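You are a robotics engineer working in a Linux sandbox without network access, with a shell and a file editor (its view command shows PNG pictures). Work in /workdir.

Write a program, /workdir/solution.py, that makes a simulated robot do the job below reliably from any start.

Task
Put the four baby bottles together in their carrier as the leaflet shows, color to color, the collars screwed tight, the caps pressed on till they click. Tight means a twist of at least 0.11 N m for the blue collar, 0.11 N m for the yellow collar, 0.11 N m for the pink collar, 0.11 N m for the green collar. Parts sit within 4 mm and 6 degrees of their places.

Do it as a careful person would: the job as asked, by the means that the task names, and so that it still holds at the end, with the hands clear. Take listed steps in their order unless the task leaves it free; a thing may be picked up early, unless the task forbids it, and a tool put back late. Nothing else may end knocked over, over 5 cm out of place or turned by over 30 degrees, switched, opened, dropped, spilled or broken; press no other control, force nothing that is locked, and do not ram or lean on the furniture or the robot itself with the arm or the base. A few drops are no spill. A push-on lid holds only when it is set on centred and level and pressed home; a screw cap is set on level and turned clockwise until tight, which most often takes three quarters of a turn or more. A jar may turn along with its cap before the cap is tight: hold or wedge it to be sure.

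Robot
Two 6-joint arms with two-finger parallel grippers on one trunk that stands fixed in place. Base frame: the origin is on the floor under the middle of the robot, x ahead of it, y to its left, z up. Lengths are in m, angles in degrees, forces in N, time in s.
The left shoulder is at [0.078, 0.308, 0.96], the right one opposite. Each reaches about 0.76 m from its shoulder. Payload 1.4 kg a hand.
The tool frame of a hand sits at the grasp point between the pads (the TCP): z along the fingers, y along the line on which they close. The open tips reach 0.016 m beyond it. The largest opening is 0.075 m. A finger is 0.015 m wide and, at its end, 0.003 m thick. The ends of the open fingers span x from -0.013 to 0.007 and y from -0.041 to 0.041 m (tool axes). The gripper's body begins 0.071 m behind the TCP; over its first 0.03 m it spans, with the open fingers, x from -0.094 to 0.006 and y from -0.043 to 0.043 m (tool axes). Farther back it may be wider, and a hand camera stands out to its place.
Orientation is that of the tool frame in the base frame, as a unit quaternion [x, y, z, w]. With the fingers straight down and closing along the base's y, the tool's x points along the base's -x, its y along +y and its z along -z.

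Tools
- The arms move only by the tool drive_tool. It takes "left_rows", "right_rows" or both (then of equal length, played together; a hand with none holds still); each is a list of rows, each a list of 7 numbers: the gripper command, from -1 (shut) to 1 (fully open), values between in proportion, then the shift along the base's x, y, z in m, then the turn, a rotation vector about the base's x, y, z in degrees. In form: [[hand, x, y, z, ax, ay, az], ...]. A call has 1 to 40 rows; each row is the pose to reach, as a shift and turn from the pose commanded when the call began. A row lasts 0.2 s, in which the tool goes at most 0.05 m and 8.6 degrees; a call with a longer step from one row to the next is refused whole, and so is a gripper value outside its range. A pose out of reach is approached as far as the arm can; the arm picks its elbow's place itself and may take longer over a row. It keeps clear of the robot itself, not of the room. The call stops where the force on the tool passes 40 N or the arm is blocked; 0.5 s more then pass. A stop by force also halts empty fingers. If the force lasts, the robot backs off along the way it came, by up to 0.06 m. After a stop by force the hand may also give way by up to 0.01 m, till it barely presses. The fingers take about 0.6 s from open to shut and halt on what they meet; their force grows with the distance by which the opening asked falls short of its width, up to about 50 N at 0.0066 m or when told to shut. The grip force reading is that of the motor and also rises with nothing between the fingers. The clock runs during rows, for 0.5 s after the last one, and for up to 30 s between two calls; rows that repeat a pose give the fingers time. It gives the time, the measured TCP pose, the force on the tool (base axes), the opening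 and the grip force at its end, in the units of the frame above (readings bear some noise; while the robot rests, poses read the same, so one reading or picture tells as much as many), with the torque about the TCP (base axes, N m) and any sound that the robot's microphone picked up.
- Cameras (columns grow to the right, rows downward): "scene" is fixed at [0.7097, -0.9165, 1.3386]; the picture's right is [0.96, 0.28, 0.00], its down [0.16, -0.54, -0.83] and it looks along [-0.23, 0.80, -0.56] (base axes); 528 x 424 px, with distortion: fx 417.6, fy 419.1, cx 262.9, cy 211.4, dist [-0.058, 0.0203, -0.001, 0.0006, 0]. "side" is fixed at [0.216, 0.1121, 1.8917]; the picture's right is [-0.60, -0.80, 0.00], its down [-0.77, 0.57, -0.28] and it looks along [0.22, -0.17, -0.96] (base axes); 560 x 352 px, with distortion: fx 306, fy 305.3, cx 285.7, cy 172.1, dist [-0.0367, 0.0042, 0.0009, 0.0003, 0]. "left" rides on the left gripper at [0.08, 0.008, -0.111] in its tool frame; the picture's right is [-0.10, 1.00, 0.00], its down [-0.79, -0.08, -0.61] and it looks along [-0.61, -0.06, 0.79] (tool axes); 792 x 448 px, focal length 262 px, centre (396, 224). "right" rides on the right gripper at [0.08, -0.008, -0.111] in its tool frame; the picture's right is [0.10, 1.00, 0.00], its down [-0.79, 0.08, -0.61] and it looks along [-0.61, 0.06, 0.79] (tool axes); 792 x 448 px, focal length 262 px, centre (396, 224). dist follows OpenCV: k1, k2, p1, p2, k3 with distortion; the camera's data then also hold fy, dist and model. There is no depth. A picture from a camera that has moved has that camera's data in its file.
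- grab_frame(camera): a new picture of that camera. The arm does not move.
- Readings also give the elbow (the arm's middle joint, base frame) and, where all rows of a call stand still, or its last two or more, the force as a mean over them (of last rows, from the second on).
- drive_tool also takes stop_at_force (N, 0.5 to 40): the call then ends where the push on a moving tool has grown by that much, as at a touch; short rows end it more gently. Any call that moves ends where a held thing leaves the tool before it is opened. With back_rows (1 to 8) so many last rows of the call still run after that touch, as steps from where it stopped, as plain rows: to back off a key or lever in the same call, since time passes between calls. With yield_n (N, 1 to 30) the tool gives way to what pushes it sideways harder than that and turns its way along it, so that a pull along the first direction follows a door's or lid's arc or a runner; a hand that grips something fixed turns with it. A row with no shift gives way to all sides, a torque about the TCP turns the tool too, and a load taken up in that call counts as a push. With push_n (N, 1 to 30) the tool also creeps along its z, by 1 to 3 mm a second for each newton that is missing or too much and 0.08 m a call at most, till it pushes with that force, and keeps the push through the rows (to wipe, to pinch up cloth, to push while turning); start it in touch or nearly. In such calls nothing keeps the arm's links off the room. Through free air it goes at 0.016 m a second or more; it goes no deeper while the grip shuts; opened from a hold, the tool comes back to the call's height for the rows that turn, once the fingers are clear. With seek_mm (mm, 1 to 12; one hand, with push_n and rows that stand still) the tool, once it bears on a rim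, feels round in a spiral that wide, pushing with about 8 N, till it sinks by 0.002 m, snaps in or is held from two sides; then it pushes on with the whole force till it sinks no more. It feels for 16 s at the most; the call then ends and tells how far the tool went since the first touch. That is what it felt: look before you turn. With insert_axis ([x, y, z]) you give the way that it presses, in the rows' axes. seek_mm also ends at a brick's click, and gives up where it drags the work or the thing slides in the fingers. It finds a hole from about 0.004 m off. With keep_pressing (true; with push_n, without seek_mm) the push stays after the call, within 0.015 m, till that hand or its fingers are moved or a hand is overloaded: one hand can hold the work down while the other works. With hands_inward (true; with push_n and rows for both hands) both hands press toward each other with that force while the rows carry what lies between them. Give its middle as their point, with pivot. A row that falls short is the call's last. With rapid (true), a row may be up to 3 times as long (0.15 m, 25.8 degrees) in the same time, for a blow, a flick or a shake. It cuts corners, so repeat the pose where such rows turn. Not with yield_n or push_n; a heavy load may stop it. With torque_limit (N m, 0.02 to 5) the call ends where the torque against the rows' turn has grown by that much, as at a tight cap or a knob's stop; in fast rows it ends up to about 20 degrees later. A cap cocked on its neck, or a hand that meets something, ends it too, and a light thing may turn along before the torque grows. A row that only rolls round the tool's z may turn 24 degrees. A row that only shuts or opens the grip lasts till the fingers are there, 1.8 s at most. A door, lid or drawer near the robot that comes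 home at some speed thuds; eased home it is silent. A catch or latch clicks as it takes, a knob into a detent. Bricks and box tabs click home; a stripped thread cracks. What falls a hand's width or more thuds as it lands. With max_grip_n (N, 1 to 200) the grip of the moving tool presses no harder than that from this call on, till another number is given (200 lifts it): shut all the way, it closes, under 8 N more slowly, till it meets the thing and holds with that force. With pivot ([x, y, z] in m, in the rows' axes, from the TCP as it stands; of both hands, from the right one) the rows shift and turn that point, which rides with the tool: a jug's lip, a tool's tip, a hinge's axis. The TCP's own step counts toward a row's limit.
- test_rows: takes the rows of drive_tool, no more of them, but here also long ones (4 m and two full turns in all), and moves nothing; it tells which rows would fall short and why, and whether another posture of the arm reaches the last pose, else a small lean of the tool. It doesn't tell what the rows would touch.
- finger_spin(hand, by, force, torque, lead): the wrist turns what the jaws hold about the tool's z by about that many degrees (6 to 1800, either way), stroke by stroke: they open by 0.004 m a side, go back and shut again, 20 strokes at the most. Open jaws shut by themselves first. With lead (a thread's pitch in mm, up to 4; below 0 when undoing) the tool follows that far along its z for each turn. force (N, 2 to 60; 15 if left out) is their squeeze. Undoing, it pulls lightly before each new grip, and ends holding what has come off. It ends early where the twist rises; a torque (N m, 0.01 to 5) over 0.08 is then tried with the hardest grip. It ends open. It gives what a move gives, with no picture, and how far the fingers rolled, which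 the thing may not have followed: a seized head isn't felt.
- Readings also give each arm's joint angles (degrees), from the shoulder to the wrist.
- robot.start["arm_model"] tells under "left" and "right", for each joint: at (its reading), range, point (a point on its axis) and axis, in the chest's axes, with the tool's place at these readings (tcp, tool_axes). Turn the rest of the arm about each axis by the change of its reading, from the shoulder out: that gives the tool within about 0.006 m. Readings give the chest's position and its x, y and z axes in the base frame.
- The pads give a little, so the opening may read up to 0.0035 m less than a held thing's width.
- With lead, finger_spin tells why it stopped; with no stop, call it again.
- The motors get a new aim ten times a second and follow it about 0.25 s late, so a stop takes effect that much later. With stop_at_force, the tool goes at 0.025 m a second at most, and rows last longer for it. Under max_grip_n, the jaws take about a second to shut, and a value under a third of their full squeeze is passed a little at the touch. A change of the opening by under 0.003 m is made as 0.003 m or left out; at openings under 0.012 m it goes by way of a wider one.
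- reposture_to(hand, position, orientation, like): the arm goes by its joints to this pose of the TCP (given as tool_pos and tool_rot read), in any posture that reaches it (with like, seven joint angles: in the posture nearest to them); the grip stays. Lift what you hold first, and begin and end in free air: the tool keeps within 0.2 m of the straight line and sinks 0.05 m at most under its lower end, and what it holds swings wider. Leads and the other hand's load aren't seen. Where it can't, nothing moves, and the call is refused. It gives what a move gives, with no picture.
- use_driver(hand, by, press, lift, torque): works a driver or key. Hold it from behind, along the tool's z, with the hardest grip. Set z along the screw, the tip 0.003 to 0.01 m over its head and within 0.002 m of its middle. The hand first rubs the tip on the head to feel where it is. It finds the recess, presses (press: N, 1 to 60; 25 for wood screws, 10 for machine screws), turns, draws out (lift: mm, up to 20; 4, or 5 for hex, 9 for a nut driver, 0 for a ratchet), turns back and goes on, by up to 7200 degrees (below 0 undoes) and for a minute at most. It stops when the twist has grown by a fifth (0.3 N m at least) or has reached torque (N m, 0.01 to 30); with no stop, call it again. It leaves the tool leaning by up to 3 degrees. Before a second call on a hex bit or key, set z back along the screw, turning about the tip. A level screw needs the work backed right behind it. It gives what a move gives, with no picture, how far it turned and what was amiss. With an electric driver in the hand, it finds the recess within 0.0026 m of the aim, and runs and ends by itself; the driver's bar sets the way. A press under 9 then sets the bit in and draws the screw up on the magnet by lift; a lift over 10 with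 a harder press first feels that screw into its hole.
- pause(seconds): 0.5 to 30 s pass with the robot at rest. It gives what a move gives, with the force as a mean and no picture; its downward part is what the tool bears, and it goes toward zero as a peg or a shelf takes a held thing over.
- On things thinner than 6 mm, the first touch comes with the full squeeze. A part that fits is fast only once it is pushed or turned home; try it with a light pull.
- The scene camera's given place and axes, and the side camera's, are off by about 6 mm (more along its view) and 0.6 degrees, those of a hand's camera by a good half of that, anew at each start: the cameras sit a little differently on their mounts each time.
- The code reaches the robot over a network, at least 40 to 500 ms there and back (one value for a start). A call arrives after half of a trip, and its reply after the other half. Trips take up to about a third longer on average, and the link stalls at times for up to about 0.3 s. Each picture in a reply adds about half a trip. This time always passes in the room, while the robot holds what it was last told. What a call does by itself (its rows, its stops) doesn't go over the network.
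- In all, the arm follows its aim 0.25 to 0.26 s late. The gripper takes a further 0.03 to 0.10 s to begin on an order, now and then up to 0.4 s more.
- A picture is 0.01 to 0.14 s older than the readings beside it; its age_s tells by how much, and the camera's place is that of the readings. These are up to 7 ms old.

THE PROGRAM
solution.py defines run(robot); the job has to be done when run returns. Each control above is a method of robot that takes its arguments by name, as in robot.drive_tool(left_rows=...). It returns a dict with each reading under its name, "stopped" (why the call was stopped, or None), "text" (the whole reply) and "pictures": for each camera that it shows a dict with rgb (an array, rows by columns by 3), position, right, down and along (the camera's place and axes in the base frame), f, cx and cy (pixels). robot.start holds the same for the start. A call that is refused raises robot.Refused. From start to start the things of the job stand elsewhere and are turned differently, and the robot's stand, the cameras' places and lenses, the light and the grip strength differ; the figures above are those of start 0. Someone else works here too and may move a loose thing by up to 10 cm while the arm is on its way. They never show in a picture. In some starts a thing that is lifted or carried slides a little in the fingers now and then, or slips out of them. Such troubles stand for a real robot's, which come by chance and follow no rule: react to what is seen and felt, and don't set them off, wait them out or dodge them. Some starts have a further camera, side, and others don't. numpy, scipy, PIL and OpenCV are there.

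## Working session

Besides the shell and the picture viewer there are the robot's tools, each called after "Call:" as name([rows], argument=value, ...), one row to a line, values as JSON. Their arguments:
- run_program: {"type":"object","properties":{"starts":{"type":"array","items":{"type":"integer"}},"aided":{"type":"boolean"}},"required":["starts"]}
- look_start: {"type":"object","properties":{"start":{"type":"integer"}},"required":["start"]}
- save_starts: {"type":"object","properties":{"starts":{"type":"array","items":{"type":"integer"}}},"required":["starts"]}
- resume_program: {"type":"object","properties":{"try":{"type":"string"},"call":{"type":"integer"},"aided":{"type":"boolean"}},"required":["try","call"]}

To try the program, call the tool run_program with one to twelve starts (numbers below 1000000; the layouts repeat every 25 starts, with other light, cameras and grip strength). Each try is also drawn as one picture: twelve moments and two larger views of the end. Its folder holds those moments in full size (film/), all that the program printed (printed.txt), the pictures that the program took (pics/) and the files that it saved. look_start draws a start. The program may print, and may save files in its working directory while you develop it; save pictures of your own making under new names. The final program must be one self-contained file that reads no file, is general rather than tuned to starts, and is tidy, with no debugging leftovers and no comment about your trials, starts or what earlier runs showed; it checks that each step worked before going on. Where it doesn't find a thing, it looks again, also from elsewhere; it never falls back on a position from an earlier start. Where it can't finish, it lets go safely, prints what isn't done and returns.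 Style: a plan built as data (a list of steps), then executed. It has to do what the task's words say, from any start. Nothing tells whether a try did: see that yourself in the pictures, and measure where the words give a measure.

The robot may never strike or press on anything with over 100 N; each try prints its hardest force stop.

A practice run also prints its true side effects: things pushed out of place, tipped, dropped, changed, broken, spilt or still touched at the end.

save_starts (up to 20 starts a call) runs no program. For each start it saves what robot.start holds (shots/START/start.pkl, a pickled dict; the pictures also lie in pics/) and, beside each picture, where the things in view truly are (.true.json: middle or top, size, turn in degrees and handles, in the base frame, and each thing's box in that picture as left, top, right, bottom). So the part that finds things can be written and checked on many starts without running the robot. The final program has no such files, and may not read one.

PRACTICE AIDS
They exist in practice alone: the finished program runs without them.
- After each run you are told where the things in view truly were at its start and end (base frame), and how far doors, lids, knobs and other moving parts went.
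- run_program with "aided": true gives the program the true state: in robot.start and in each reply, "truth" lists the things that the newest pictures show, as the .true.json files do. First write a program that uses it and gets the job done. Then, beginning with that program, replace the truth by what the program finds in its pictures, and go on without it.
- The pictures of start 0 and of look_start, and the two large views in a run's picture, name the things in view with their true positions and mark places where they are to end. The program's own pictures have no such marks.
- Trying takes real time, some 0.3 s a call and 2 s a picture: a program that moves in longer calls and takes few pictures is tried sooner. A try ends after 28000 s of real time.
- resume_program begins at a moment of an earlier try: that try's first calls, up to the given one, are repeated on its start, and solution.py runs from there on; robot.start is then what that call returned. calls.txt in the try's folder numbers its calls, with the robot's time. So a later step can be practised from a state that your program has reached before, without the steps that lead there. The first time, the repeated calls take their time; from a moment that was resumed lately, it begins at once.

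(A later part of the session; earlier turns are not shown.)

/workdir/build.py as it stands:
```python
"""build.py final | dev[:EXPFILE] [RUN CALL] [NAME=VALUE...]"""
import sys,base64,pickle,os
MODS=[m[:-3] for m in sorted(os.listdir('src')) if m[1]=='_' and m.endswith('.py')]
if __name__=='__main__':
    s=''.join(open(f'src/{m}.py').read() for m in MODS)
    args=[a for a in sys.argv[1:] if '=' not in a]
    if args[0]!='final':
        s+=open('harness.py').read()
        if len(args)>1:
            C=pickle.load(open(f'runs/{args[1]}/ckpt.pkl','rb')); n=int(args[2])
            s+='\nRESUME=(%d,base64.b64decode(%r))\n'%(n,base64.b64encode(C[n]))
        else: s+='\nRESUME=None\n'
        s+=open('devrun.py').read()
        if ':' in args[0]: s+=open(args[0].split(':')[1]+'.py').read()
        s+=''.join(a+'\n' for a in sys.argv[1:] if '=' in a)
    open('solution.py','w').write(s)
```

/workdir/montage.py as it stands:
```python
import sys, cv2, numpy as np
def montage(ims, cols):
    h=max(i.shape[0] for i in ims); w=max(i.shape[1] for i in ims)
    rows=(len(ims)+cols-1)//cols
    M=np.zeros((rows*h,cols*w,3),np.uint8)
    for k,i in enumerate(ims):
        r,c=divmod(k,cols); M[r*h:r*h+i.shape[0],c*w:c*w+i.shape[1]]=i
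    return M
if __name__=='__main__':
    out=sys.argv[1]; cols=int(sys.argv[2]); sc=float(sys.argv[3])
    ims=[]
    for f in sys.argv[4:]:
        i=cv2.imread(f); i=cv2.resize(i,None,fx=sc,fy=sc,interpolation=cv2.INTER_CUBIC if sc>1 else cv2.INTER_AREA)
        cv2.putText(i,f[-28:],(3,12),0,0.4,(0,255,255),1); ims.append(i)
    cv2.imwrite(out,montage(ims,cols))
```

```bash
cd /workdir; for s in 112 113 115 117 118 119 120; do echo -n "$s: "; grep "bear \[ -0.  -0. -20" runs/028_start$s/detail.txt | sed 's/.*d\[//;s/\]//' | awk '{print $3}' | sort -n | awk '{a[NR]=$1}END{print a[1],a[int(NR*.1)],a[int(NR/2)],a[NR]}'; grep "shut 4[78]" runs/028_start$s/detail.txt | tail -1; done; sed -n '/CKPT put nipple pink/,/CKPT put collar/p' runs/028_start114/detail.txt | cut -c1-150 | grep -v "sits\|sight .* bottle.* n[0-9][0-9][0-9][0-9]\|n[4-9][0-9][0-9] " | head -70
```

```text
112: -59.8 -13.5 -5.7 -1.1
613 t1237 p133    shut 48.5 f27.9 z873.7
113: -8.6 -7.2 -4.2 -1.9
615 t1268 p151    shut 47.8 f28.0 z874.7
115: -10.3 -9.5 -5.6 -2.2
683 t1631 p162    shut 47.6 f26.5 z873.5
117: -7.3 -6.5 -4.2 -1.7
698 t1380 p184    shut 48.1 f27.3 z878.6
118: -7.1 -6.1 -3.3 -0.6
708 t1366 p187    shut 48.0 f27.5 z876.6
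119: -8.4 -7.1 -4.8 -1.
508 t1110 p133    shut 47.6 f26.4 z876.3
120: -10.3 -8.8 -5.1 -0.3
578 t1196 p128    shut 47.4 f29.1 z877.2
348 t757 p115 CKPT put nipple pink
348 t757 p115   take beige nipple right cost0.0 w27 lean0 at[ 243.6 -333.1  770. ] tilt0 lane[ 0.  0. 48.] open43
350 t763 p116    sight beige nipple s0.54 n123 p1.01 d[ 2.  -0.3  1. ] a0.0 T[ 0.6 -0.4  1. ] tilt 0/0
353 t770 p116    slid miss[-0.1 -0.7  0.1] F[-0.8  0.7  1.8]
354 t773 p116    shut 26.2 f7.1 z770.0
356 t775 p117    hold beige nipple s0.60 n87 p0.90 d[ 1.4 -0.2 -2. ] a0.9 T[-1.1  1.7  1.3] tilt 1/1
356 t775 p117   lay beige nipple at[ 393.4 -126.3  870.1]
358 t780 p118    hold beige nipple s0.62 n89 p0.84 d[ 1.4 -0.1 -1.4] a0.5 T[-3.3 -1.8  3.5] tilt 1/1
358 t780 p118    sight pink bottle s0.52 n211 p0.87 d[-0.6  1.7 -0. ] a0.2 T[-1.   0.3 -0.1] tilt 0/0
360 t782 p119    hold beige nipple s0.61 n88 p0.84 d[-0.5 -0.   0.5] a0.2 T[-1.3 -1.2  2.8] tilt 0/1
360 t782 p119    sight pink bottle s0.57 n172 p0.87 d[ 1.3 -0.3 -0.1] a0.4 T[ 0.4 -0.  -0.1] tilt 0/0
363 t789 p119    slid miss[-0.9  0.7  6.5] F[2.6 0.8 6.6]
367 t801 p120    hold beige nipple s0.57 n84 p0.85 d[ 0.6 -0.1 -0.5] a0.8 T[-2.5 -1.8  2.7] tilt 1/0
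367 t801 p120    sight pink bottle s0.54 n171 p0.87 d[-1.2  0.1 -0.3] a0.3 T[-1.8 -0.9 -0.4] tilt 0/0
370 t807 p120    slid miss[-0.2 -0.9  7. ] F[2.9 1.6 6.5]
374 t819 p121    hold beige nipple s0.58 n83 p0.86 d[-0.1  0.1  0.3] a1.0 T[-2.5 -0.6  2.4] tilt 1/0
374 t819 p121    sight pink bottle s0.50 n175 p0.87 d[ 0.1  0.3 -0. ] a0.4 T[-0.7  0.4 -0.5] tilt 0/0 MULTI
377 t826 p121    slid miss[-1.   0.6  6.9] F[4.8 0.6 7.4]
380 t838 p121 !! Could not put the pink nipple: the beige nipple does not go onto its seat.
380 t838 p121 CLEAR
381 t839 p121    shut 26.2 f6.5 z905.1
385 t848 p121    slid miss[-0.9 -0.1  3.4] F[3.7 2.9 3.9]
387 t851 p121 SURVEY
445 t955 p149 located []
445 t955 p149 CKPT put nipple green
445 t955 p149   take beige nipple right cost0.1 w27 lean7 at[360.7  47.  761. ] tilt0 lane[ 0.  0. 48.] open43
447 t969 p150    sight beige nipple s0.70 n121 p1.01 d[-0.8  0.1  0.7] a0.1 T[-1.1  0.1  0.7] tilt 0/0
450 t975 p150    slid miss[-0.5 -0.2 -0.7] F[-0.3  0.4  0.8]
451 t978 p150    shut 27.0 f5.6 z760.7
453 t980 p151    hold beige nipple s0.66 n83 p0.89 d[ 1.2 -0.1 -1.8] a1.0 T[-1.6  0.   0.9] tilt 1/1
453 t980 p151   lay beige nipple at[ 456.9 -178.5  869.4]
455 t984 p152    hold beige nipple s0.60 n83 p0.92 d[ 0.  -0.3 -0. ] a1.1 T[-2.6 -0.8  1. ] tilt 1/1
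455 t984 p152    sight green bottle s0.51 n210 p0.90 d[ 0.1 -0.1 -0.6] a0.3 T[-1.2 -0.3 -1.3] tilt 0/0
457 t986 p153    hold beige nipple s0.57 n86 p0.90 d[ 0.7  0.2 -0.6] a1.0 T[-3.  -1.4  1.5] tilt 1/1
457 t986 p153    sight green bottle s0.53 n175 p0.88 d[0.6 0.1 0.2] a0.3 T[-0.6 -0.2 -1.1] tilt 0/0
460 t993 p153    slid miss[-2.4  0.2  6.3] F[3.7 0.9 7.9]
464 t1004 p154    hold beige nipple s0.54 n87 p0.87 d[ 0.6 -0.2 -0.9] a0.9 T[-3.9 -1.1  2. ] tilt 1/0
464 t1004 p154    sight green bottle s0.53 n169 p0.90 d[-0.4  0.4 -0.3] a0.4 T[-1.   0.1 -1.4] tilt 0/0
467 t1011 p154    slid miss[ 0.2 -0.   7.7] F[4.4 0.8 8. ]
471 t1023 p155    hold beige nipple s0.52 n86 p0.87 d[ 0.1 -0.1 -0.1] a0.5 T[-4.1 -1.2  2.2] tilt 1/0
471 t1023 p155    sight green bottle s0.58 n168 p0.90 d[0.3 0.3 0.6] a0.3 T[-0.7  0.4 -0.8] tilt 0/0
474 t1030 p155    slid miss[-0.2 -0.5  6.8] F[3.  1.4 7.1]
477 t1042 p155 !! Could not put the green nipple: the beige nipple does not go onto its seat.
477 t1042 p155 CLEAR
478 t1043 p155    shut 27.0 f5.4 z903.0
482 t1052 p155    slid miss[-1.3 -2.   3.9] F[-4.4 -5.   1.9]
484 t1056 p155 SURVEY
542 t1157 p183 located []
542 t1157 p183 CKPT put nipple pink
542 t1157 p183   take beige nipple right cost0.1 w27 lean7 at[367.5  41.1 761. ] tilt0 lane[ 0.  0. 48.] open43
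544 t1171 p184    sight beige nipple s0.70 n121 p1.01 d[-0.4  0.5  0.9] a0.0 T[-0.8  0.6  0.9] tilt 0/0
547 t1177 p184    slid miss[ 2.5 -2.1 -1.4] F[0.9 0.8 1.4]
549 t1182 p184    shut 26.6 f9.7 z761.2
551 t1184 p185    hold beige nipple s0.66 n86 p0.87 d[ 2.  -0.1 -2. ] a0.8 T[-2.7  0.5  1.7] tilt 1/1
551 t1184 p185   lay beige nipple at[ 394.9 -125.   870. ]
553 t1187 p186    hold beige nipple s0.60 n87 p0.83 d[ 1.1 -0.2 -1.3] a0.8 T[-2.9 -1.4  2.6] tilt 0/2
553 t1187 p186    sight pink bottle s0.51 n210 p0.88 d[1.  0.  0.3] a0.3 T[-0.6 -0.4  0.1] tilt 0/0
555 t1190 p187    hold beige nipple s0.55 n88 p0.82 d[ 0.3 -0.  -0.3] a0.4 T[-4.1 -0.4  3.5] tilt 0/2
555 t1190 p187    sight pink bottle s0.56 n171 p0.94 d[-0.9  0.9  0.5] a0.1 T[-1.4  0.5  0.6] tilt 0/0
558 t1197 p187    slid miss[-0.5 -0.7  5.8] F[-0.9 -0.2  5.2]
561 t1201 p188    sight pink bottle s0.62 n154 p0.86 d[ 0.5 -1.9 -0.3] a0.3 T[-0.9 -1.4  0.3] tilt 0/0
561 t1201 p188 CKPT put nipple green
561 t1201 p188   take beige nipple right cost0.4 w27 lean0 at[ 458.5 -279.1  765.4] tilt18 lane[ 0.  0. 64.] open43
563 t1206 p189    sight beige nipple s0.62 n117 p1.01 d[-0.4  1.1  0.8] a1.6 T[-1.9  1.   0.2] tilt 20/18
565 t1211 p189    slid miss[-1.2 -0.5 -0.4] F[-0.3  0.2  0.6]
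566 t1213 p189    shut 14.4 f15.8 z763.7
568 t1216 p190    hold beige nipple s0.33 n45 p0.81 d[-1.4  0.3  1. ] a15.1 T[-0.3  0.2  0.6] tilt 31/23 MULTI
568 t1216 p190 !! Could not put the green nipple: the beige nipple does not show in the fingers as it should.
568 t1216 p190 CLEAR
569 t1219 p190    shut 14.8 f7.6 z829.7
```

```bash
cd /workdir; sed -n '/CKPT put nipple green/,/SURVEY/p' runs/028_start115/detail.txt | cut -c1-150 | head -40; cat pics.py | head -50
```

```text
313 t700 p96 CKPT put nipple green
313 t700 p96   take beige nipple left cost1.2 w27 lean-45 at[ 240.4 -179.5  766.9] tilt29 lane[ 0.  0. 48.] open43
316 t712 p97    sight beige nipple s0.63 n126 p0.86 d[-2.1 -0.5  0.9] a2.8 T[-3.7 -1.   0.8] tilt 31/30
319 t718 p97    slid miss[-2.1  3.3 -3.6] F[-2.8  3.6  0.8]
321 t723 p97    shut 31.2 f6.8 z768.1
323 t725 p98    hold beige nipple s0.69 n98 p0.49 d[-0.7 -2.1 -3.3] a8.3 T[-3.7  0.1  2.4] tilt 24/24 MULTI
323 t725 p98   lay beige nipple at[425.2 138.  869. ]
325 t730 p99    hold beige nipple s0.56 n98 p0.92 d[-0.  -0.1  0.3] a0.5 T[-1.2  0.8  3. ] tilt 1/3
325 t730 p99    sight white carrier s0.59 n845 p0.42 d[-1.  -0.6  2.2] a0.8 T[-1.5 -1.3  0.8] tilt 1/0
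327 t734 p100    hold beige nipple s0.54 n98 p0.92 d[ 0.3  0.1 -0.6] a0.4 T[-2.1  0.8  3.8] tilt 1/1
327 t734 p100    sight white carrier s0.61 n642 p1.00 d[-0.1  0.5  0.1] a0.8 T[-1.6 -0.8  0.9] tilt 1/0
330 t741 p100    slid miss[-0.6 -2.6  7. ] F[1.9 0.5 3.9]
334 t752 p101    hold beige nipple s0.54 n98 p0.91 d[-0.2  0.1  0.5] a0.9 T[-2.4  0.1  2.7] tilt 1/2
334 t752 p101    sight white carrier s0.64 n642 p0.99 d[-0.4 -1.2  0. ] a0.9 T[-2.1 -2.   0.9] tilt 1/0
337 t760 p101    slid miss[0.2 0.5 6.9] F[-2.9 -0.4  2.8]
341 t772 p102    hold beige nipple s0.54 n98 p0.91 d[-0.   0.   0.3] a0.7 T[-2.1 -0.1  2.3] tilt 0/2
341 t772 p102    sight white carrier s0.60 n648 p1.00 d[0.2 0.4 0.5] a0.9 T[-1.9 -1.6  1.4] tilt 1/0
342 t775 p102    slid miss[ 0.3 -0.7  6.3] F[0.  0.2 3.1]
345 t787 p102 !! Could not put the green nipple: the beige nipple does not go onto its seat.
345 t787 p102 CLEAR
346 t789 p102    shut 31.2 f6.3 z905.4
350 t798 p102    ## stopped in row 5 (left hand): the held thing left the tool; the commanded pose is now the measured one
350 t798 p102 !! Could not recover: stopped in row 5 (left hand): the held thing left the tool; the commanded pose is now the measured one.
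350 t798 p102 CLEAR
351 t800 p102    shut 26.5 f6.9 z760.1
356 t808 p102    slid miss[ 2.2 -1.2  4.4] F[-2.4  1.   3. ]
358 t812 p102 SURVEY
416 t922 p130 CKPT put nipple green
416 t922 p130   take beige nipple left cost0.2 w27 lean15 at[404.9 -86.1 761. ] tilt0 lane[ 0.  0. 48.] open43
418 t936 p131    sight beige nipple s0.68 n128 p1.01 d[-0.3 -0.   0.3] a0.1 T[-1.3 -0.2  0.3] tilt 0/0
421 t942 p131    slid miss[0.7 0.1 3.1] F[-1.2  1.   0.6]
423 t948 p131    shut 26.9 f5.7 z759.5
425 t950 p132    hold beige nipple s0.54 n82 p0.89 d[ 1.8  0.2 -1.4] a0.3 T[-0.3  1.3  1.1] tilt 0/1
425 t950 p132   lay beige nipple at[425.8 137.4 868.6]
427 t955 p133    hold beige nipple s0.63 n79 p0.76 d[-0.4 -0.   0.9] a1.6 T[-2.8  1.8  0.3] tilt 2/1
427 t955 p133    sight green bottle s0.54 n241 p0.77 d[0.2 0.4 0.2] a0.3 T[-0.6  0.2 -1.3] tilt 0/0
429 t958 p134    hold beige nipple s0.60 n78 p0.76 d[-0. -0. -0.] a0.4 T[-2.5 -0.3  0.4] tilt 1/1
429 t958 p134    sight green bottle s0.54 n179 p0.75 d[-0.4 -1.2  0.4] a0.1 T[-1.  -1.  -0.9] tilt 0/0
432 t965 p134    slid miss[ 1.1 -0.6  5.2] F[ 2.2 -1.2  5.5]
435 t968 p135    sight green bottle s0.59 n164 p0.81 d[0.6 1.2 0.7] a0.3 T[-1.4  0.2 -0.3] tilt 0/0
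"""pics.py RUN OUT half size idx... : zoomed overlay of logged shots around their things (half<=0 whole picture)"""
from dev import *
from build import MODS
from montage import montage
import cv2
L=lib(*MODS,'debug')
def load(run):
    P,R=pickle.load(open(f'runs/{run}/log.pkl','rb')); F=sorted((f for f in glob.glob(f'runs/{run}/pics/*.png') if not f.split('/')[-1].startswith('000_')),key=lambda f:int(f.split('/')[-1].split('_')[0]))[-len(P):]
    for e,f in zip(P,F): e['file']=f
    return P,R
def view(e):
    a=L.Arm(FakeRobot(0),e['hand']); a.mount=e['mount']
    return L.View(a,cv2.imread(e['file'])[...,::-1].copy(),e['focal'],np.array([395.5,223.5]),e['angles'],e['opening'],e['pose'])
if __name__=='__main__':
  P,R=load(sys.argv[1]); half,size=float(sys.argv[3]),int(sys.argv[4]); idx=[]
  for x in sys.argv[5:]: idx+=list(range(int(x.split('-')[0]),int(x.split('-')[-1])+1))
  ims=[]
  for i in idx:
    e=P[i]; v=view(e); T=[L.Thing(*x) for x in e['things']]; c=T[0].middle if T else v.tool[:3,3]
    im=L.overlay(v,T,c,half,size) if half>0 else cv2.resize(v.rgb[...,::-1],(size,size*448//792)); cv2.putText(im,f"{i} {e['note']}",(3,14),0,.45,(0,255,255),1); ims.append(im)
  cv2.imwrite(sys.argv[2],montage(ims,max(1,1600//size)))
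```

```bash
cd /workdir && wc -l src/*.py
```

```text
   176 src/a_base.py
   306 src/b_arm.py
   143 src/c_calib.py
   206 src/d_shapes.py
    11 src/debug.py
   135 src/e_fit.py
   292 src/f_search.py
   165 src/g_plan.py
   266 src/h_moves.py
   261 src/i_world.py
   365 src/j_skills.py
    90 src/k_run.py
     8 src/tmp_mask.py
  2424 total
```

```bash
cd /workdir && cat src/j_skills.py
```

```text
# ---------------------------------------------------------------- skills

# For the left arm (the right one mirrors them): the tool's position, heading, lean and roll.
SURVEY = (((0.30, 0.47, 0.95), 25, 0, 25), ((0.28, 0.51, 0.96), -25, 0, -35), ((0.42, 0.51, 1.06), 65, 25, 80),
          ((0.24, 0.30, 1.00), -20, 30, 95), ((0.34, 0.08, 0.97), -40, 40, 65), ((0.37, 0.21, 0.97), -100, 45, -30),
          ((0.41, 0.02, 0.96), -90, 20, -10), ((0.49, 0.31, 0.96), -30, 45, -30), ((0.45, 0.02, 1.02), -10, 25, -45),
          ((0.45, 0.05, 0.96), -5, 40, -30), ((0.31, 0.14, 0.98), -15, 45, -85), ((0.44, 0.35, 0.95), 5, 0, -65),
          ((0.40, 0.56, 0.96), 25, 10, -30), ((0.44, 0.58, 0.95), 0, 35, -5))
SQUEEZE = {"carrier": 45, "bottle": 15, "tube": 12, "nipple": 6, "collar": 15, "cap": 12}
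MARGINS = np.array([4, 2, 0.5, -1.5, -3]) * MM
STIR = np.linspace(0, 2 * np.pi, 9)
NOTCH = 6 * DEG
THREAD = 720 * DEG
TIGHT = 0.135
MOST_IDLE = 0.09
PRESSES = (22, 31)


class Hands:
    """What the arms can do with the things. Only one arm at a time is away from its parking place."""

    def __init__(self, robot):
        self.arms = [Arm(robot, name) for name in ("left", "right")]
        self.world = Workplace(self.arms)
        self.out, self.goal, self.margin, self.surveys = None, None, MARGINS[0], 0

    # ------------------------------------------------------------ getting about and looking

    def park(self):
        if self.out:
            self.out.follow(self.world.route(self.out, self.out.parked, self.out.opening))
            self.out = None

    def travel(self, arm, pose, opening=None):
        if self.out is not arm:
            self.park()
        q, room = arm.solve(pose)
        if room < -1 * DEG:
            raise Hindered(f"a pose is out of the {arm.name} arm's reach")
        self.out, self.goal = arm, pose
        arm.follow(self.world.route(arm, q, max(arm.opening, opening or 0)), opening=opening)

    def survey(self):
        """Pictures of the whole table from both hands, each time from somewhat other places."""
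        views, random = [], np.random.default_rng(self.surveys)
        for arm in sorted(self.arms, key=lambda arm: arm is not self.out):
            for (x, y, z), yaw, pitch, roll in SURVEY:
                pose = tool_pose((x, y * arm.side, z), yaw * arm.side, pitch, roll * arm.side)
                other = nudged(pose, random.uniform([-0.03, -0.04, 0], [0.02, 0.04, 0.02]), random.normal(0, 8 * DEG) * UP)
                with suppress(Hindered):
                    self.travel(arm, other if self.surveys and arm.solve(other)[1] > 3 * DEG else pose, FULL_OPEN)
                    views.append(arm.look())
        self.park()
        self.surveys += 1
        return views

    def looks(self, thing):
        """Pictures of a thing, each from a new side."""
        for arm in sorted(self.arms, key=lambda arm: arm is not self.out):
            for pose in islice(self.world.viewpoints(arm, thing), 3):
                with suppress(Hindered):
                    self.travel(arm, pose, FULL_OPEN)
                    yield arm.look()

    def check_seat(self, part, colour, views, leniency=1.0):
        """See that a part sits on its seat; while the views leave a doubt, look from other sides."""
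        more = islice(self.looks(part), 3)
        while not self.world.sits(part, colour, views, leniency):
            if not (view := next(more, None)):
                raise Failed(f"the {part} does not sit right")
            views = views + [view]

    # ------------------------------------------------------------ mishaps

    def get_clear(self):
        """Draw back from whatever went wrong, and put down what is still held."""
        arm = self.out
        if arm and arm.load:
            arm.shut(SQUEEZE[arm.load.kind])
            if arm.opening < 3 * MM:
                arm.load.pose, arm.load = None, None
        if arm:
            self.back_off(arm)
        if arm and arm.astray:
            arm.resync()
        if arm and arm.load:
            self.set_aside(arm)

    def back_off(self, arm):
        """Raise the hand till it has room; empty fingers open first."""
        if not arm.load and arm.grip == -1:
            arm.open_to(min(arm.opening + 0.012, FULL_OPEN))
        q, room = arm.solve(shift(z=np.arange(0, 0.15, 0.01)) @ arm.pose)
        reached = np.logical_and.accumulate(np.r_[True, room[1:] > -0.5 * DEG])
        top = np.minimum(self.world.travel_room(arm, q[reached], arm.opening), 0.015).argmax()
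        if top:
            arm.follow(q[1:top + 1], 0.4)

    def set_aside(self, arm):
        """Put the load down wherever there is room, even if it cannot be seen well."""
        grasp = present_grasp(arm)
        for leaning_too, margin in product((False, True), MARGINS[::2]):
            for _, spot in resting_spots(self.world, arm.load, leaning_too):
                stop = stop_at(self.world, arm, arm.load, spot, grasp, margin)
                if stop:
                    self.travel(arm, stop.hover)
                    arm.slide(nudged(stop.pose, 0.01 * unit(stop.lane)), 0.3)
                    arm.slide(stop.pose, 0.12, learn=False)
                    return self.release(arm, stop, stop.pose @ arm.hold)
        raise Failed(f"there is no room to put down the {arm.load}")

    # ------------------------------------------------------------ picking and placing

    def take(self, move):
        """Look at a thing from close by, grip it and lift it."""
        arm, thing, stop, world = move.arm, move.thing, move.stop, self.world
        self.travel(arm, stop.hover, stop.opening)
        hold, axis = invert(stop.pose) @ thing.pose, thing.pose[:3, 2].copy()
        world.sight(thing, [arm.look()])
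        pose = thing.pose @ invert(hold)
        if np.linalg.norm(pose[:3, 3] - stop.pose[:3, 3]) > 6 * MM or angle_between(thing.pose[:3, 2], axis) > 6 * DEG:
            world.move(thing, world.grounded(thing))
            raise Hindered(f"the {thing} lies a little differently")
        hover, near = nudged(pose, stop.lane), nudged(pose, 0.018 * unit(stop.lane))
        arm.follow(arm.line(hover) + arm.line(near, hover), 0.45)
        arm.settle(near, 1.5 * MM, tries=1, onward=pose)
        arm.slide(pose, 0.15)
        arm.settle(pose, 2.2 * MM, tries=1)
        arm.shut(SQUEEZE[thing.kind])
        if not 0.5 * move.grasp.width < arm.opening < move.grasp.width + 5 * MM:
            raise Failed(f"the fingers did not get hold of the {thing}")
        arm.load, arm.width = thing, move.grasp.width
        arm.hold = shift(*(invert(arm.pose) @ pose)[:3, 3] * [1, 0, 1]) @ hold
        world.fast.discard(thing)
        arm.slide(hover, 0.4)
        world.sight_load(arm, arm.look())

    def aim(self, arm, spot):
        """Look at the load and at what it goes onto, or at the carrier if that is hidden."""
        view = arm.look()
        self.world.sight_load(arm, view)
        if spot.base and not self.world.sight(spot.base[0], [view]):
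            self.world.sight(spot.base[-1], [view])

    def lay(self, arm, spot):
        """Bring the load over a spot, set it down there, let go and draw back."""
        thing = arm.load
        for _ in range(3):
            stop = next(filter(None, (stop_at(self.world, arm, thing, spot, present_grasp(arm), margin)
                                      for margin in self.margin - np.array([0, 2, 4.5]) * MM)), None)
            if stop is None:
                raise Hindered(f"the {thing} cannot be set down as it is held")
            spin = invert(spot.pose) @ stop.pose @ arm.hold
            self.travel(arm, stop.hover)
            self.aim(arm, spot)
            change = invert(stop.pose) @ spot.pose @ spin @ invert(arm.hold)
            if np.linalg.norm(change[:3, 3]) < 5 * MM and np.linalg.norm(rotvec_of(change)) < 4 * DEG:
                break

        def tool(height):
            return nudged(spot.pose @ spin @ invert(arm.hold), unit(stop.lane) * height)

        top = np.linalg.norm(stop.lane)
        entry = min(top, DEPTHS[thing.kind][1] * MM) if spot.base else 0.012
        arm.follow(arm.line(tool(top)) + arm.line(tool(entry), tool(top)), 0.35)
        if spot.base:
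            self.insert(arm, spot, tool, entry)
        else:
            arm.settle(tool(entry), 1.5 * MM, tries=1, onward=tool(0))
            arm.slide(tool(-2 * MM), 0.12, learn=False)
        self.release(arm, stop, spot.pose @ spin)

    def insert(self, arm, spot, tool, entry):
        """Lower the load onto its seat, stirring it a little where it catches."""
        def seated():
            return (invert(spot.pose) @ arm.pose @ arm.hold)[2, 3] < 2.2 * MM

        for _ in range(3):
            self.aim(arm, spot)
            arm.settle(tool(entry), tries=2, onward=tool(0))
            arm.slide(tool(-4 * MM), 0.12, learn=False)
            for radius in (1.5 * MM, 3 * MM):
                if not seated():
                    circle = shift(*radius * np.array([np.cos(STIR), np.sin(STIR)])) @ tool(-5 * MM)
                    arm.follow(arm.solve(np.r_[circle, [tool(-5 * MM)]])[0], 0.04, learn=False)
            if seated():
                return
            arm.slide(tool(entry), 0.25, learn=False)
        raise Failed(f"the {arm.load} does not go onto its seat")

    def release(self, arm, stop, pose):
        """Leave the load at a pose and draw back along the lane."""
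        hover = nudged(arm.pose, stop.lane)
        arm.open_to(stop.opening)
        self.world.move(arm.load, pose)
        arm.load = None
        arm.slide(hover, 0.4)

    def shunt(self, move, spot):
        """Put a thing down somewhere else, and see how it came to rest."""
        self.take(move)
        self.lay(move.arm, spot)
        self.world.sight(move.thing, [move.arm.look()])
        self.world.move(move.thing, self.world.grounded(move.thing))

    # ------------------------------------------------------------ working on a bottle

    def hover_over(self, arm, bottle, pose, opening):
        """Come to hover over a pose (the bottle's axes) and look at the bottle; returns the lane."""
        heights = np.arange(0.03, 0.075, 0.01)
        rooms = arm.solve(bottle.pose @ shift(z=heights) @ pose)[1]
        lane = heights[np.argmax(np.minimum(rooms, 3 * DEG) + 0.01 * heights)] * UP
        self.travel(arm, nudged(bottle.pose @ pose, lane), opening)
        self.world.sight(bottle, [arm.look()])
        return lane

    def stroke(self, stack, pushes):
        """The arm, and the tool's poses on the bottle a notch apart, for the longest clockwise turn of a collar."""
        options, count = [], round(2 * np.pi / NOTCH)
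        for arm, lean in product(self.arms, (0, 7.5, 15, 22.5)):
            grip = leaning(lean, (SEATS["collar"][1] + 1.5 + 5.9 * np.sin(lean * DEG)) * MM)
            poses = turn(2, -np.arange(count) * NOTCH) @ grip
            (q, room), (_, above) = (arm.solve(stack[0].pose @ shift(z=z) @ poses) for z in (0, 0.03))
            clear = np.minimum(*self.world.clearance(arm, q, 0.06, stack[-1], stack))
            good = (room > 3 * DEG) & (above > 0) & (clear > self.margin - 3 * MM)
            for push in pushes:
                good &= self.world.can_push(arm, stack[0].pose @ poses, 0.05, push)
            runs = [np.logical_and.accumulate(np.roll(good, -first)).sum() for first in range(count)]
            options.append((max(runs) - lean / 2, arm, np.roll(poses, -np.argmax(runs), 0)[:max(runs)]))
        _, arm, poses = max(options, key=itemgetter(0))
        if len(poses) < 7:
            raise Cramped(f"no hand has room to turn the {stack[-1]}")
        return arm, poses

    def tighten(self, arm, poses, pushes):
        """Turn a collar stroke by stroke till its twist rises; returns that twist and the notch at which it ended.

        The first push keeps the bottle from turning along on the way, the second once the thread is used up."""
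        turned, idle, twists = 0.0, [], []
        while True:
            arm.shut(30)
            push, notch, twist = pushes[0], 0, 0.0
            arm.bear(poses[[0] * 4], np.outer([0.35, 0.7, 1, 1], push))
            while notch < len(poses) - 1 and twist < TIGHT:
                late = turned > THREAD
                push, part = pushes[int(late)], poses[notch:notch + (7 if late or turned < THREAD / 3 else 21)]
                arm.bear(np.r_[part, part[-1:]], push)
                notch, turned = notch + len(part) - 1, turned + (len(part) - 1) * NOTCH
                (twists if late else idle).append(arm.moment[2])
                twist = np.mean(twists[-3:]) - min(np.median(idle[:8]), MOST_IDLE) if len(twists) >= 3 else 0.0
            arm.bear(poses[[notch] * 4], np.outer([0.65, 0.3, 0, 0], push))
            arm.open_to(0.06)
            if twist >= TIGHT or turned > 2 * THREAD:
                return twist, notch
            arm.follow(arm.solve(poses[::-1])[0])

    # ------------------------------------------------------------ the steps of the plan

    def explore(self, kind, colour):
        """Calibrate the arms and find the things."""
        for arm in self.arms:
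            arm.follow([arm.parked])
        views = self.survey()
        self.world.learn_room(views, calibrate(self.arms, views))

    def fetch(self, kind, colour):
        """Stand the carrier where both arms work on it well."""
        world = self.world
        if world.carrier.pose is None:
            raise Failed("the carrier is not to be seen")
        present = carrier_costs(world, world.carrier, world.carrier.pose[None])[0]
        for cost, spot in carrier_spots(world, world.carrier):
            move = cheapest_move(world, [world.carrier], spot, self.margin) if cost < present - 1.5 else None
            if move:
                return self.shunt(move, spot)
        if present > 8:
            raise Cramped("the carrier cannot be brought within reach")

    def put(self, kind, colour):
        """Put a part on its seat, if need be after laying it down in a handier way."""
        world, seat = self.world, self.world.seat(kind, colour)
        parts = [part for part in world.loose(kind, colour) if part.pose is not None]
        if not parts or world.carrier.pose is None:
            raise Failed(f"the {kind} or the carrier is not to be seen")
        move = cheapest_move(world, parts, seat, self.margin)
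        if move is None or move.cost > 7:
            options = (option for part in parts for option in islice(shunts(world, part, seat, self.margin), 8))
            first, spot, onward = min(options, key=lambda option: option[0].cost + min(option[2], 20),
                                      default=(None, None, None))
            if first and (move is None or max(first.cost, onward) < move.cost - 1.5):
                self.shunt(first, spot)
                move = cheapest_move(world, [first.thing], seat, self.margin)
        if move is None:
            raise Cramped(f"no grasp brings the {kind} to its seat")
        self.take(move)
        move.arm.heard = ""
        self.lay(move.arm, seat)
        if kind == "cap" and move.arm.clicked:
            world.fast.add(move.thing)
        self.check_seat(move.thing, colour, [move.arm.look()])
        world.stacks[colour].append(move.thing)

    def screw(self, kind, colour):
        """Screw a collar tight."""
        world, stack = self.world, self.world.stacks[colour]
        bottle, collar = stack[0], stack[-1]
        along = world.carrier.pose[:3, 0]
        pushes = (-20 * UP, -28 * UP + 6 * along * np.sign((world.carrier.middle - bottle.middle) @ along))
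        arm, poses = self.stroke(stack, pushes)
        middle = len(poses) // 2
        lane = self.hover_over(arm, bottle, poses[middle], 0.06)
        poses = bottle.pose @ poses
        arm.slide(poses[middle], 0.3)
        arm.follow(arm.solve(poses[middle::-1])[0])
        twist, notch = self.tighten(arm, poses, pushes)
        arm.follow(arm.solve(poses[np.linspace(notch, middle, abs(notch - middle) + 1).astype(int)])[0])
        arm.slide(nudged(poses[middle], lane), 0.4)
        if twist >= TIGHT:
            world.fast.add(collar)
        self.check_seat(collar, colour, [arm.look()])
        if twist < TIGHT:
            raise Hindered(f"the {collar} took a twist of only {twist:.2f} N m")

    def press(self, kind, colour):
        """Press on the middle of a cap with the fingertips till it clicks."""
        world, stack, options = self.world, self.world.stacks[colour], []
        bottle, cap = stack[0], stack[-1]
        for arm, lean in product(self.arms, np.arange(0, 38, 7.5)):
            poses = (shift(z=SEATS[kind][0] * MM + cap.shape.height) @ SPINS @ turn(1, np.pi - lean * DEG)
                     @ shift(-6 * MM * (lean > 0), 0, -16.5 * MM))
            costs = np.max([reach_costs(world, arm, bottle.pose @ shift(z=z) @ poses, self.margin)[1]
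                            for z in (0, 0.03)], 0)
            clear = world.clearance(arm, arm.solve(bottle.pose @ poses)[0], 0.01, cap, stack)[0]
            costs += (lean / 30) ** 2 + np.where(clear > self.margin, 0, np.inf)
            costs[~world.can_push(arm, bottle.pose @ poses, 0.01, -PRESSES[-1] * UP)] = np.inf
            options.append((costs.min(), arm, poses[costs.argmin()]))
        cost, arm, pose = min(options, key=itemgetter(0))
        if np.isinf(cost):
            raise Cramped(f"no hand has room to press the {cap}")
        lane = self.hover_over(arm, bottle, pose, 0.03)
        pose = bottle.pose @ pose
        arm.slide(nudged(pose, 8 * MM * UP), 0.35, opening=0.01)
        arm.settle(nudged(pose, 8 * MM * UP), 1.5 * MM, tries=1, onward=pose)
        arm.slide(pose, 0.1, learn=False)
        arm.heard = ""
        for force in PRESSES:
            if not arm.clicked:
                arm.bear(np.array([pose] * 8), np.outer(np.minimum(np.linspace(0.3, 1.3, 8), 1), -force * UP))
        if arm.clicked:
            world.fast.add(cap)
        arm.bear(np.array([pose] * 4), np.outer([14, 7, 0, 0], -UP))
        arm.slide(nudged(pose, lane), 0.35, opening=0.06)
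        self.check_seat(cap, colour, [arm.look()])
        if not arm.clicked:
            stack.pop()
            raise Hindered(f"the {cap} did not click and has to be set on anew")

    def inspect(self, kind, colour):
        """See that the finished bottles stand in the carrier as they should."""
        views = list(islice(self.looks(self.world.carrier), 3))
        for colour, stack in self.world.stacks.items():
            for part in stack[:1] + stack[-1:]:
                self.check_seat(part, colour, views, 1.3)
```

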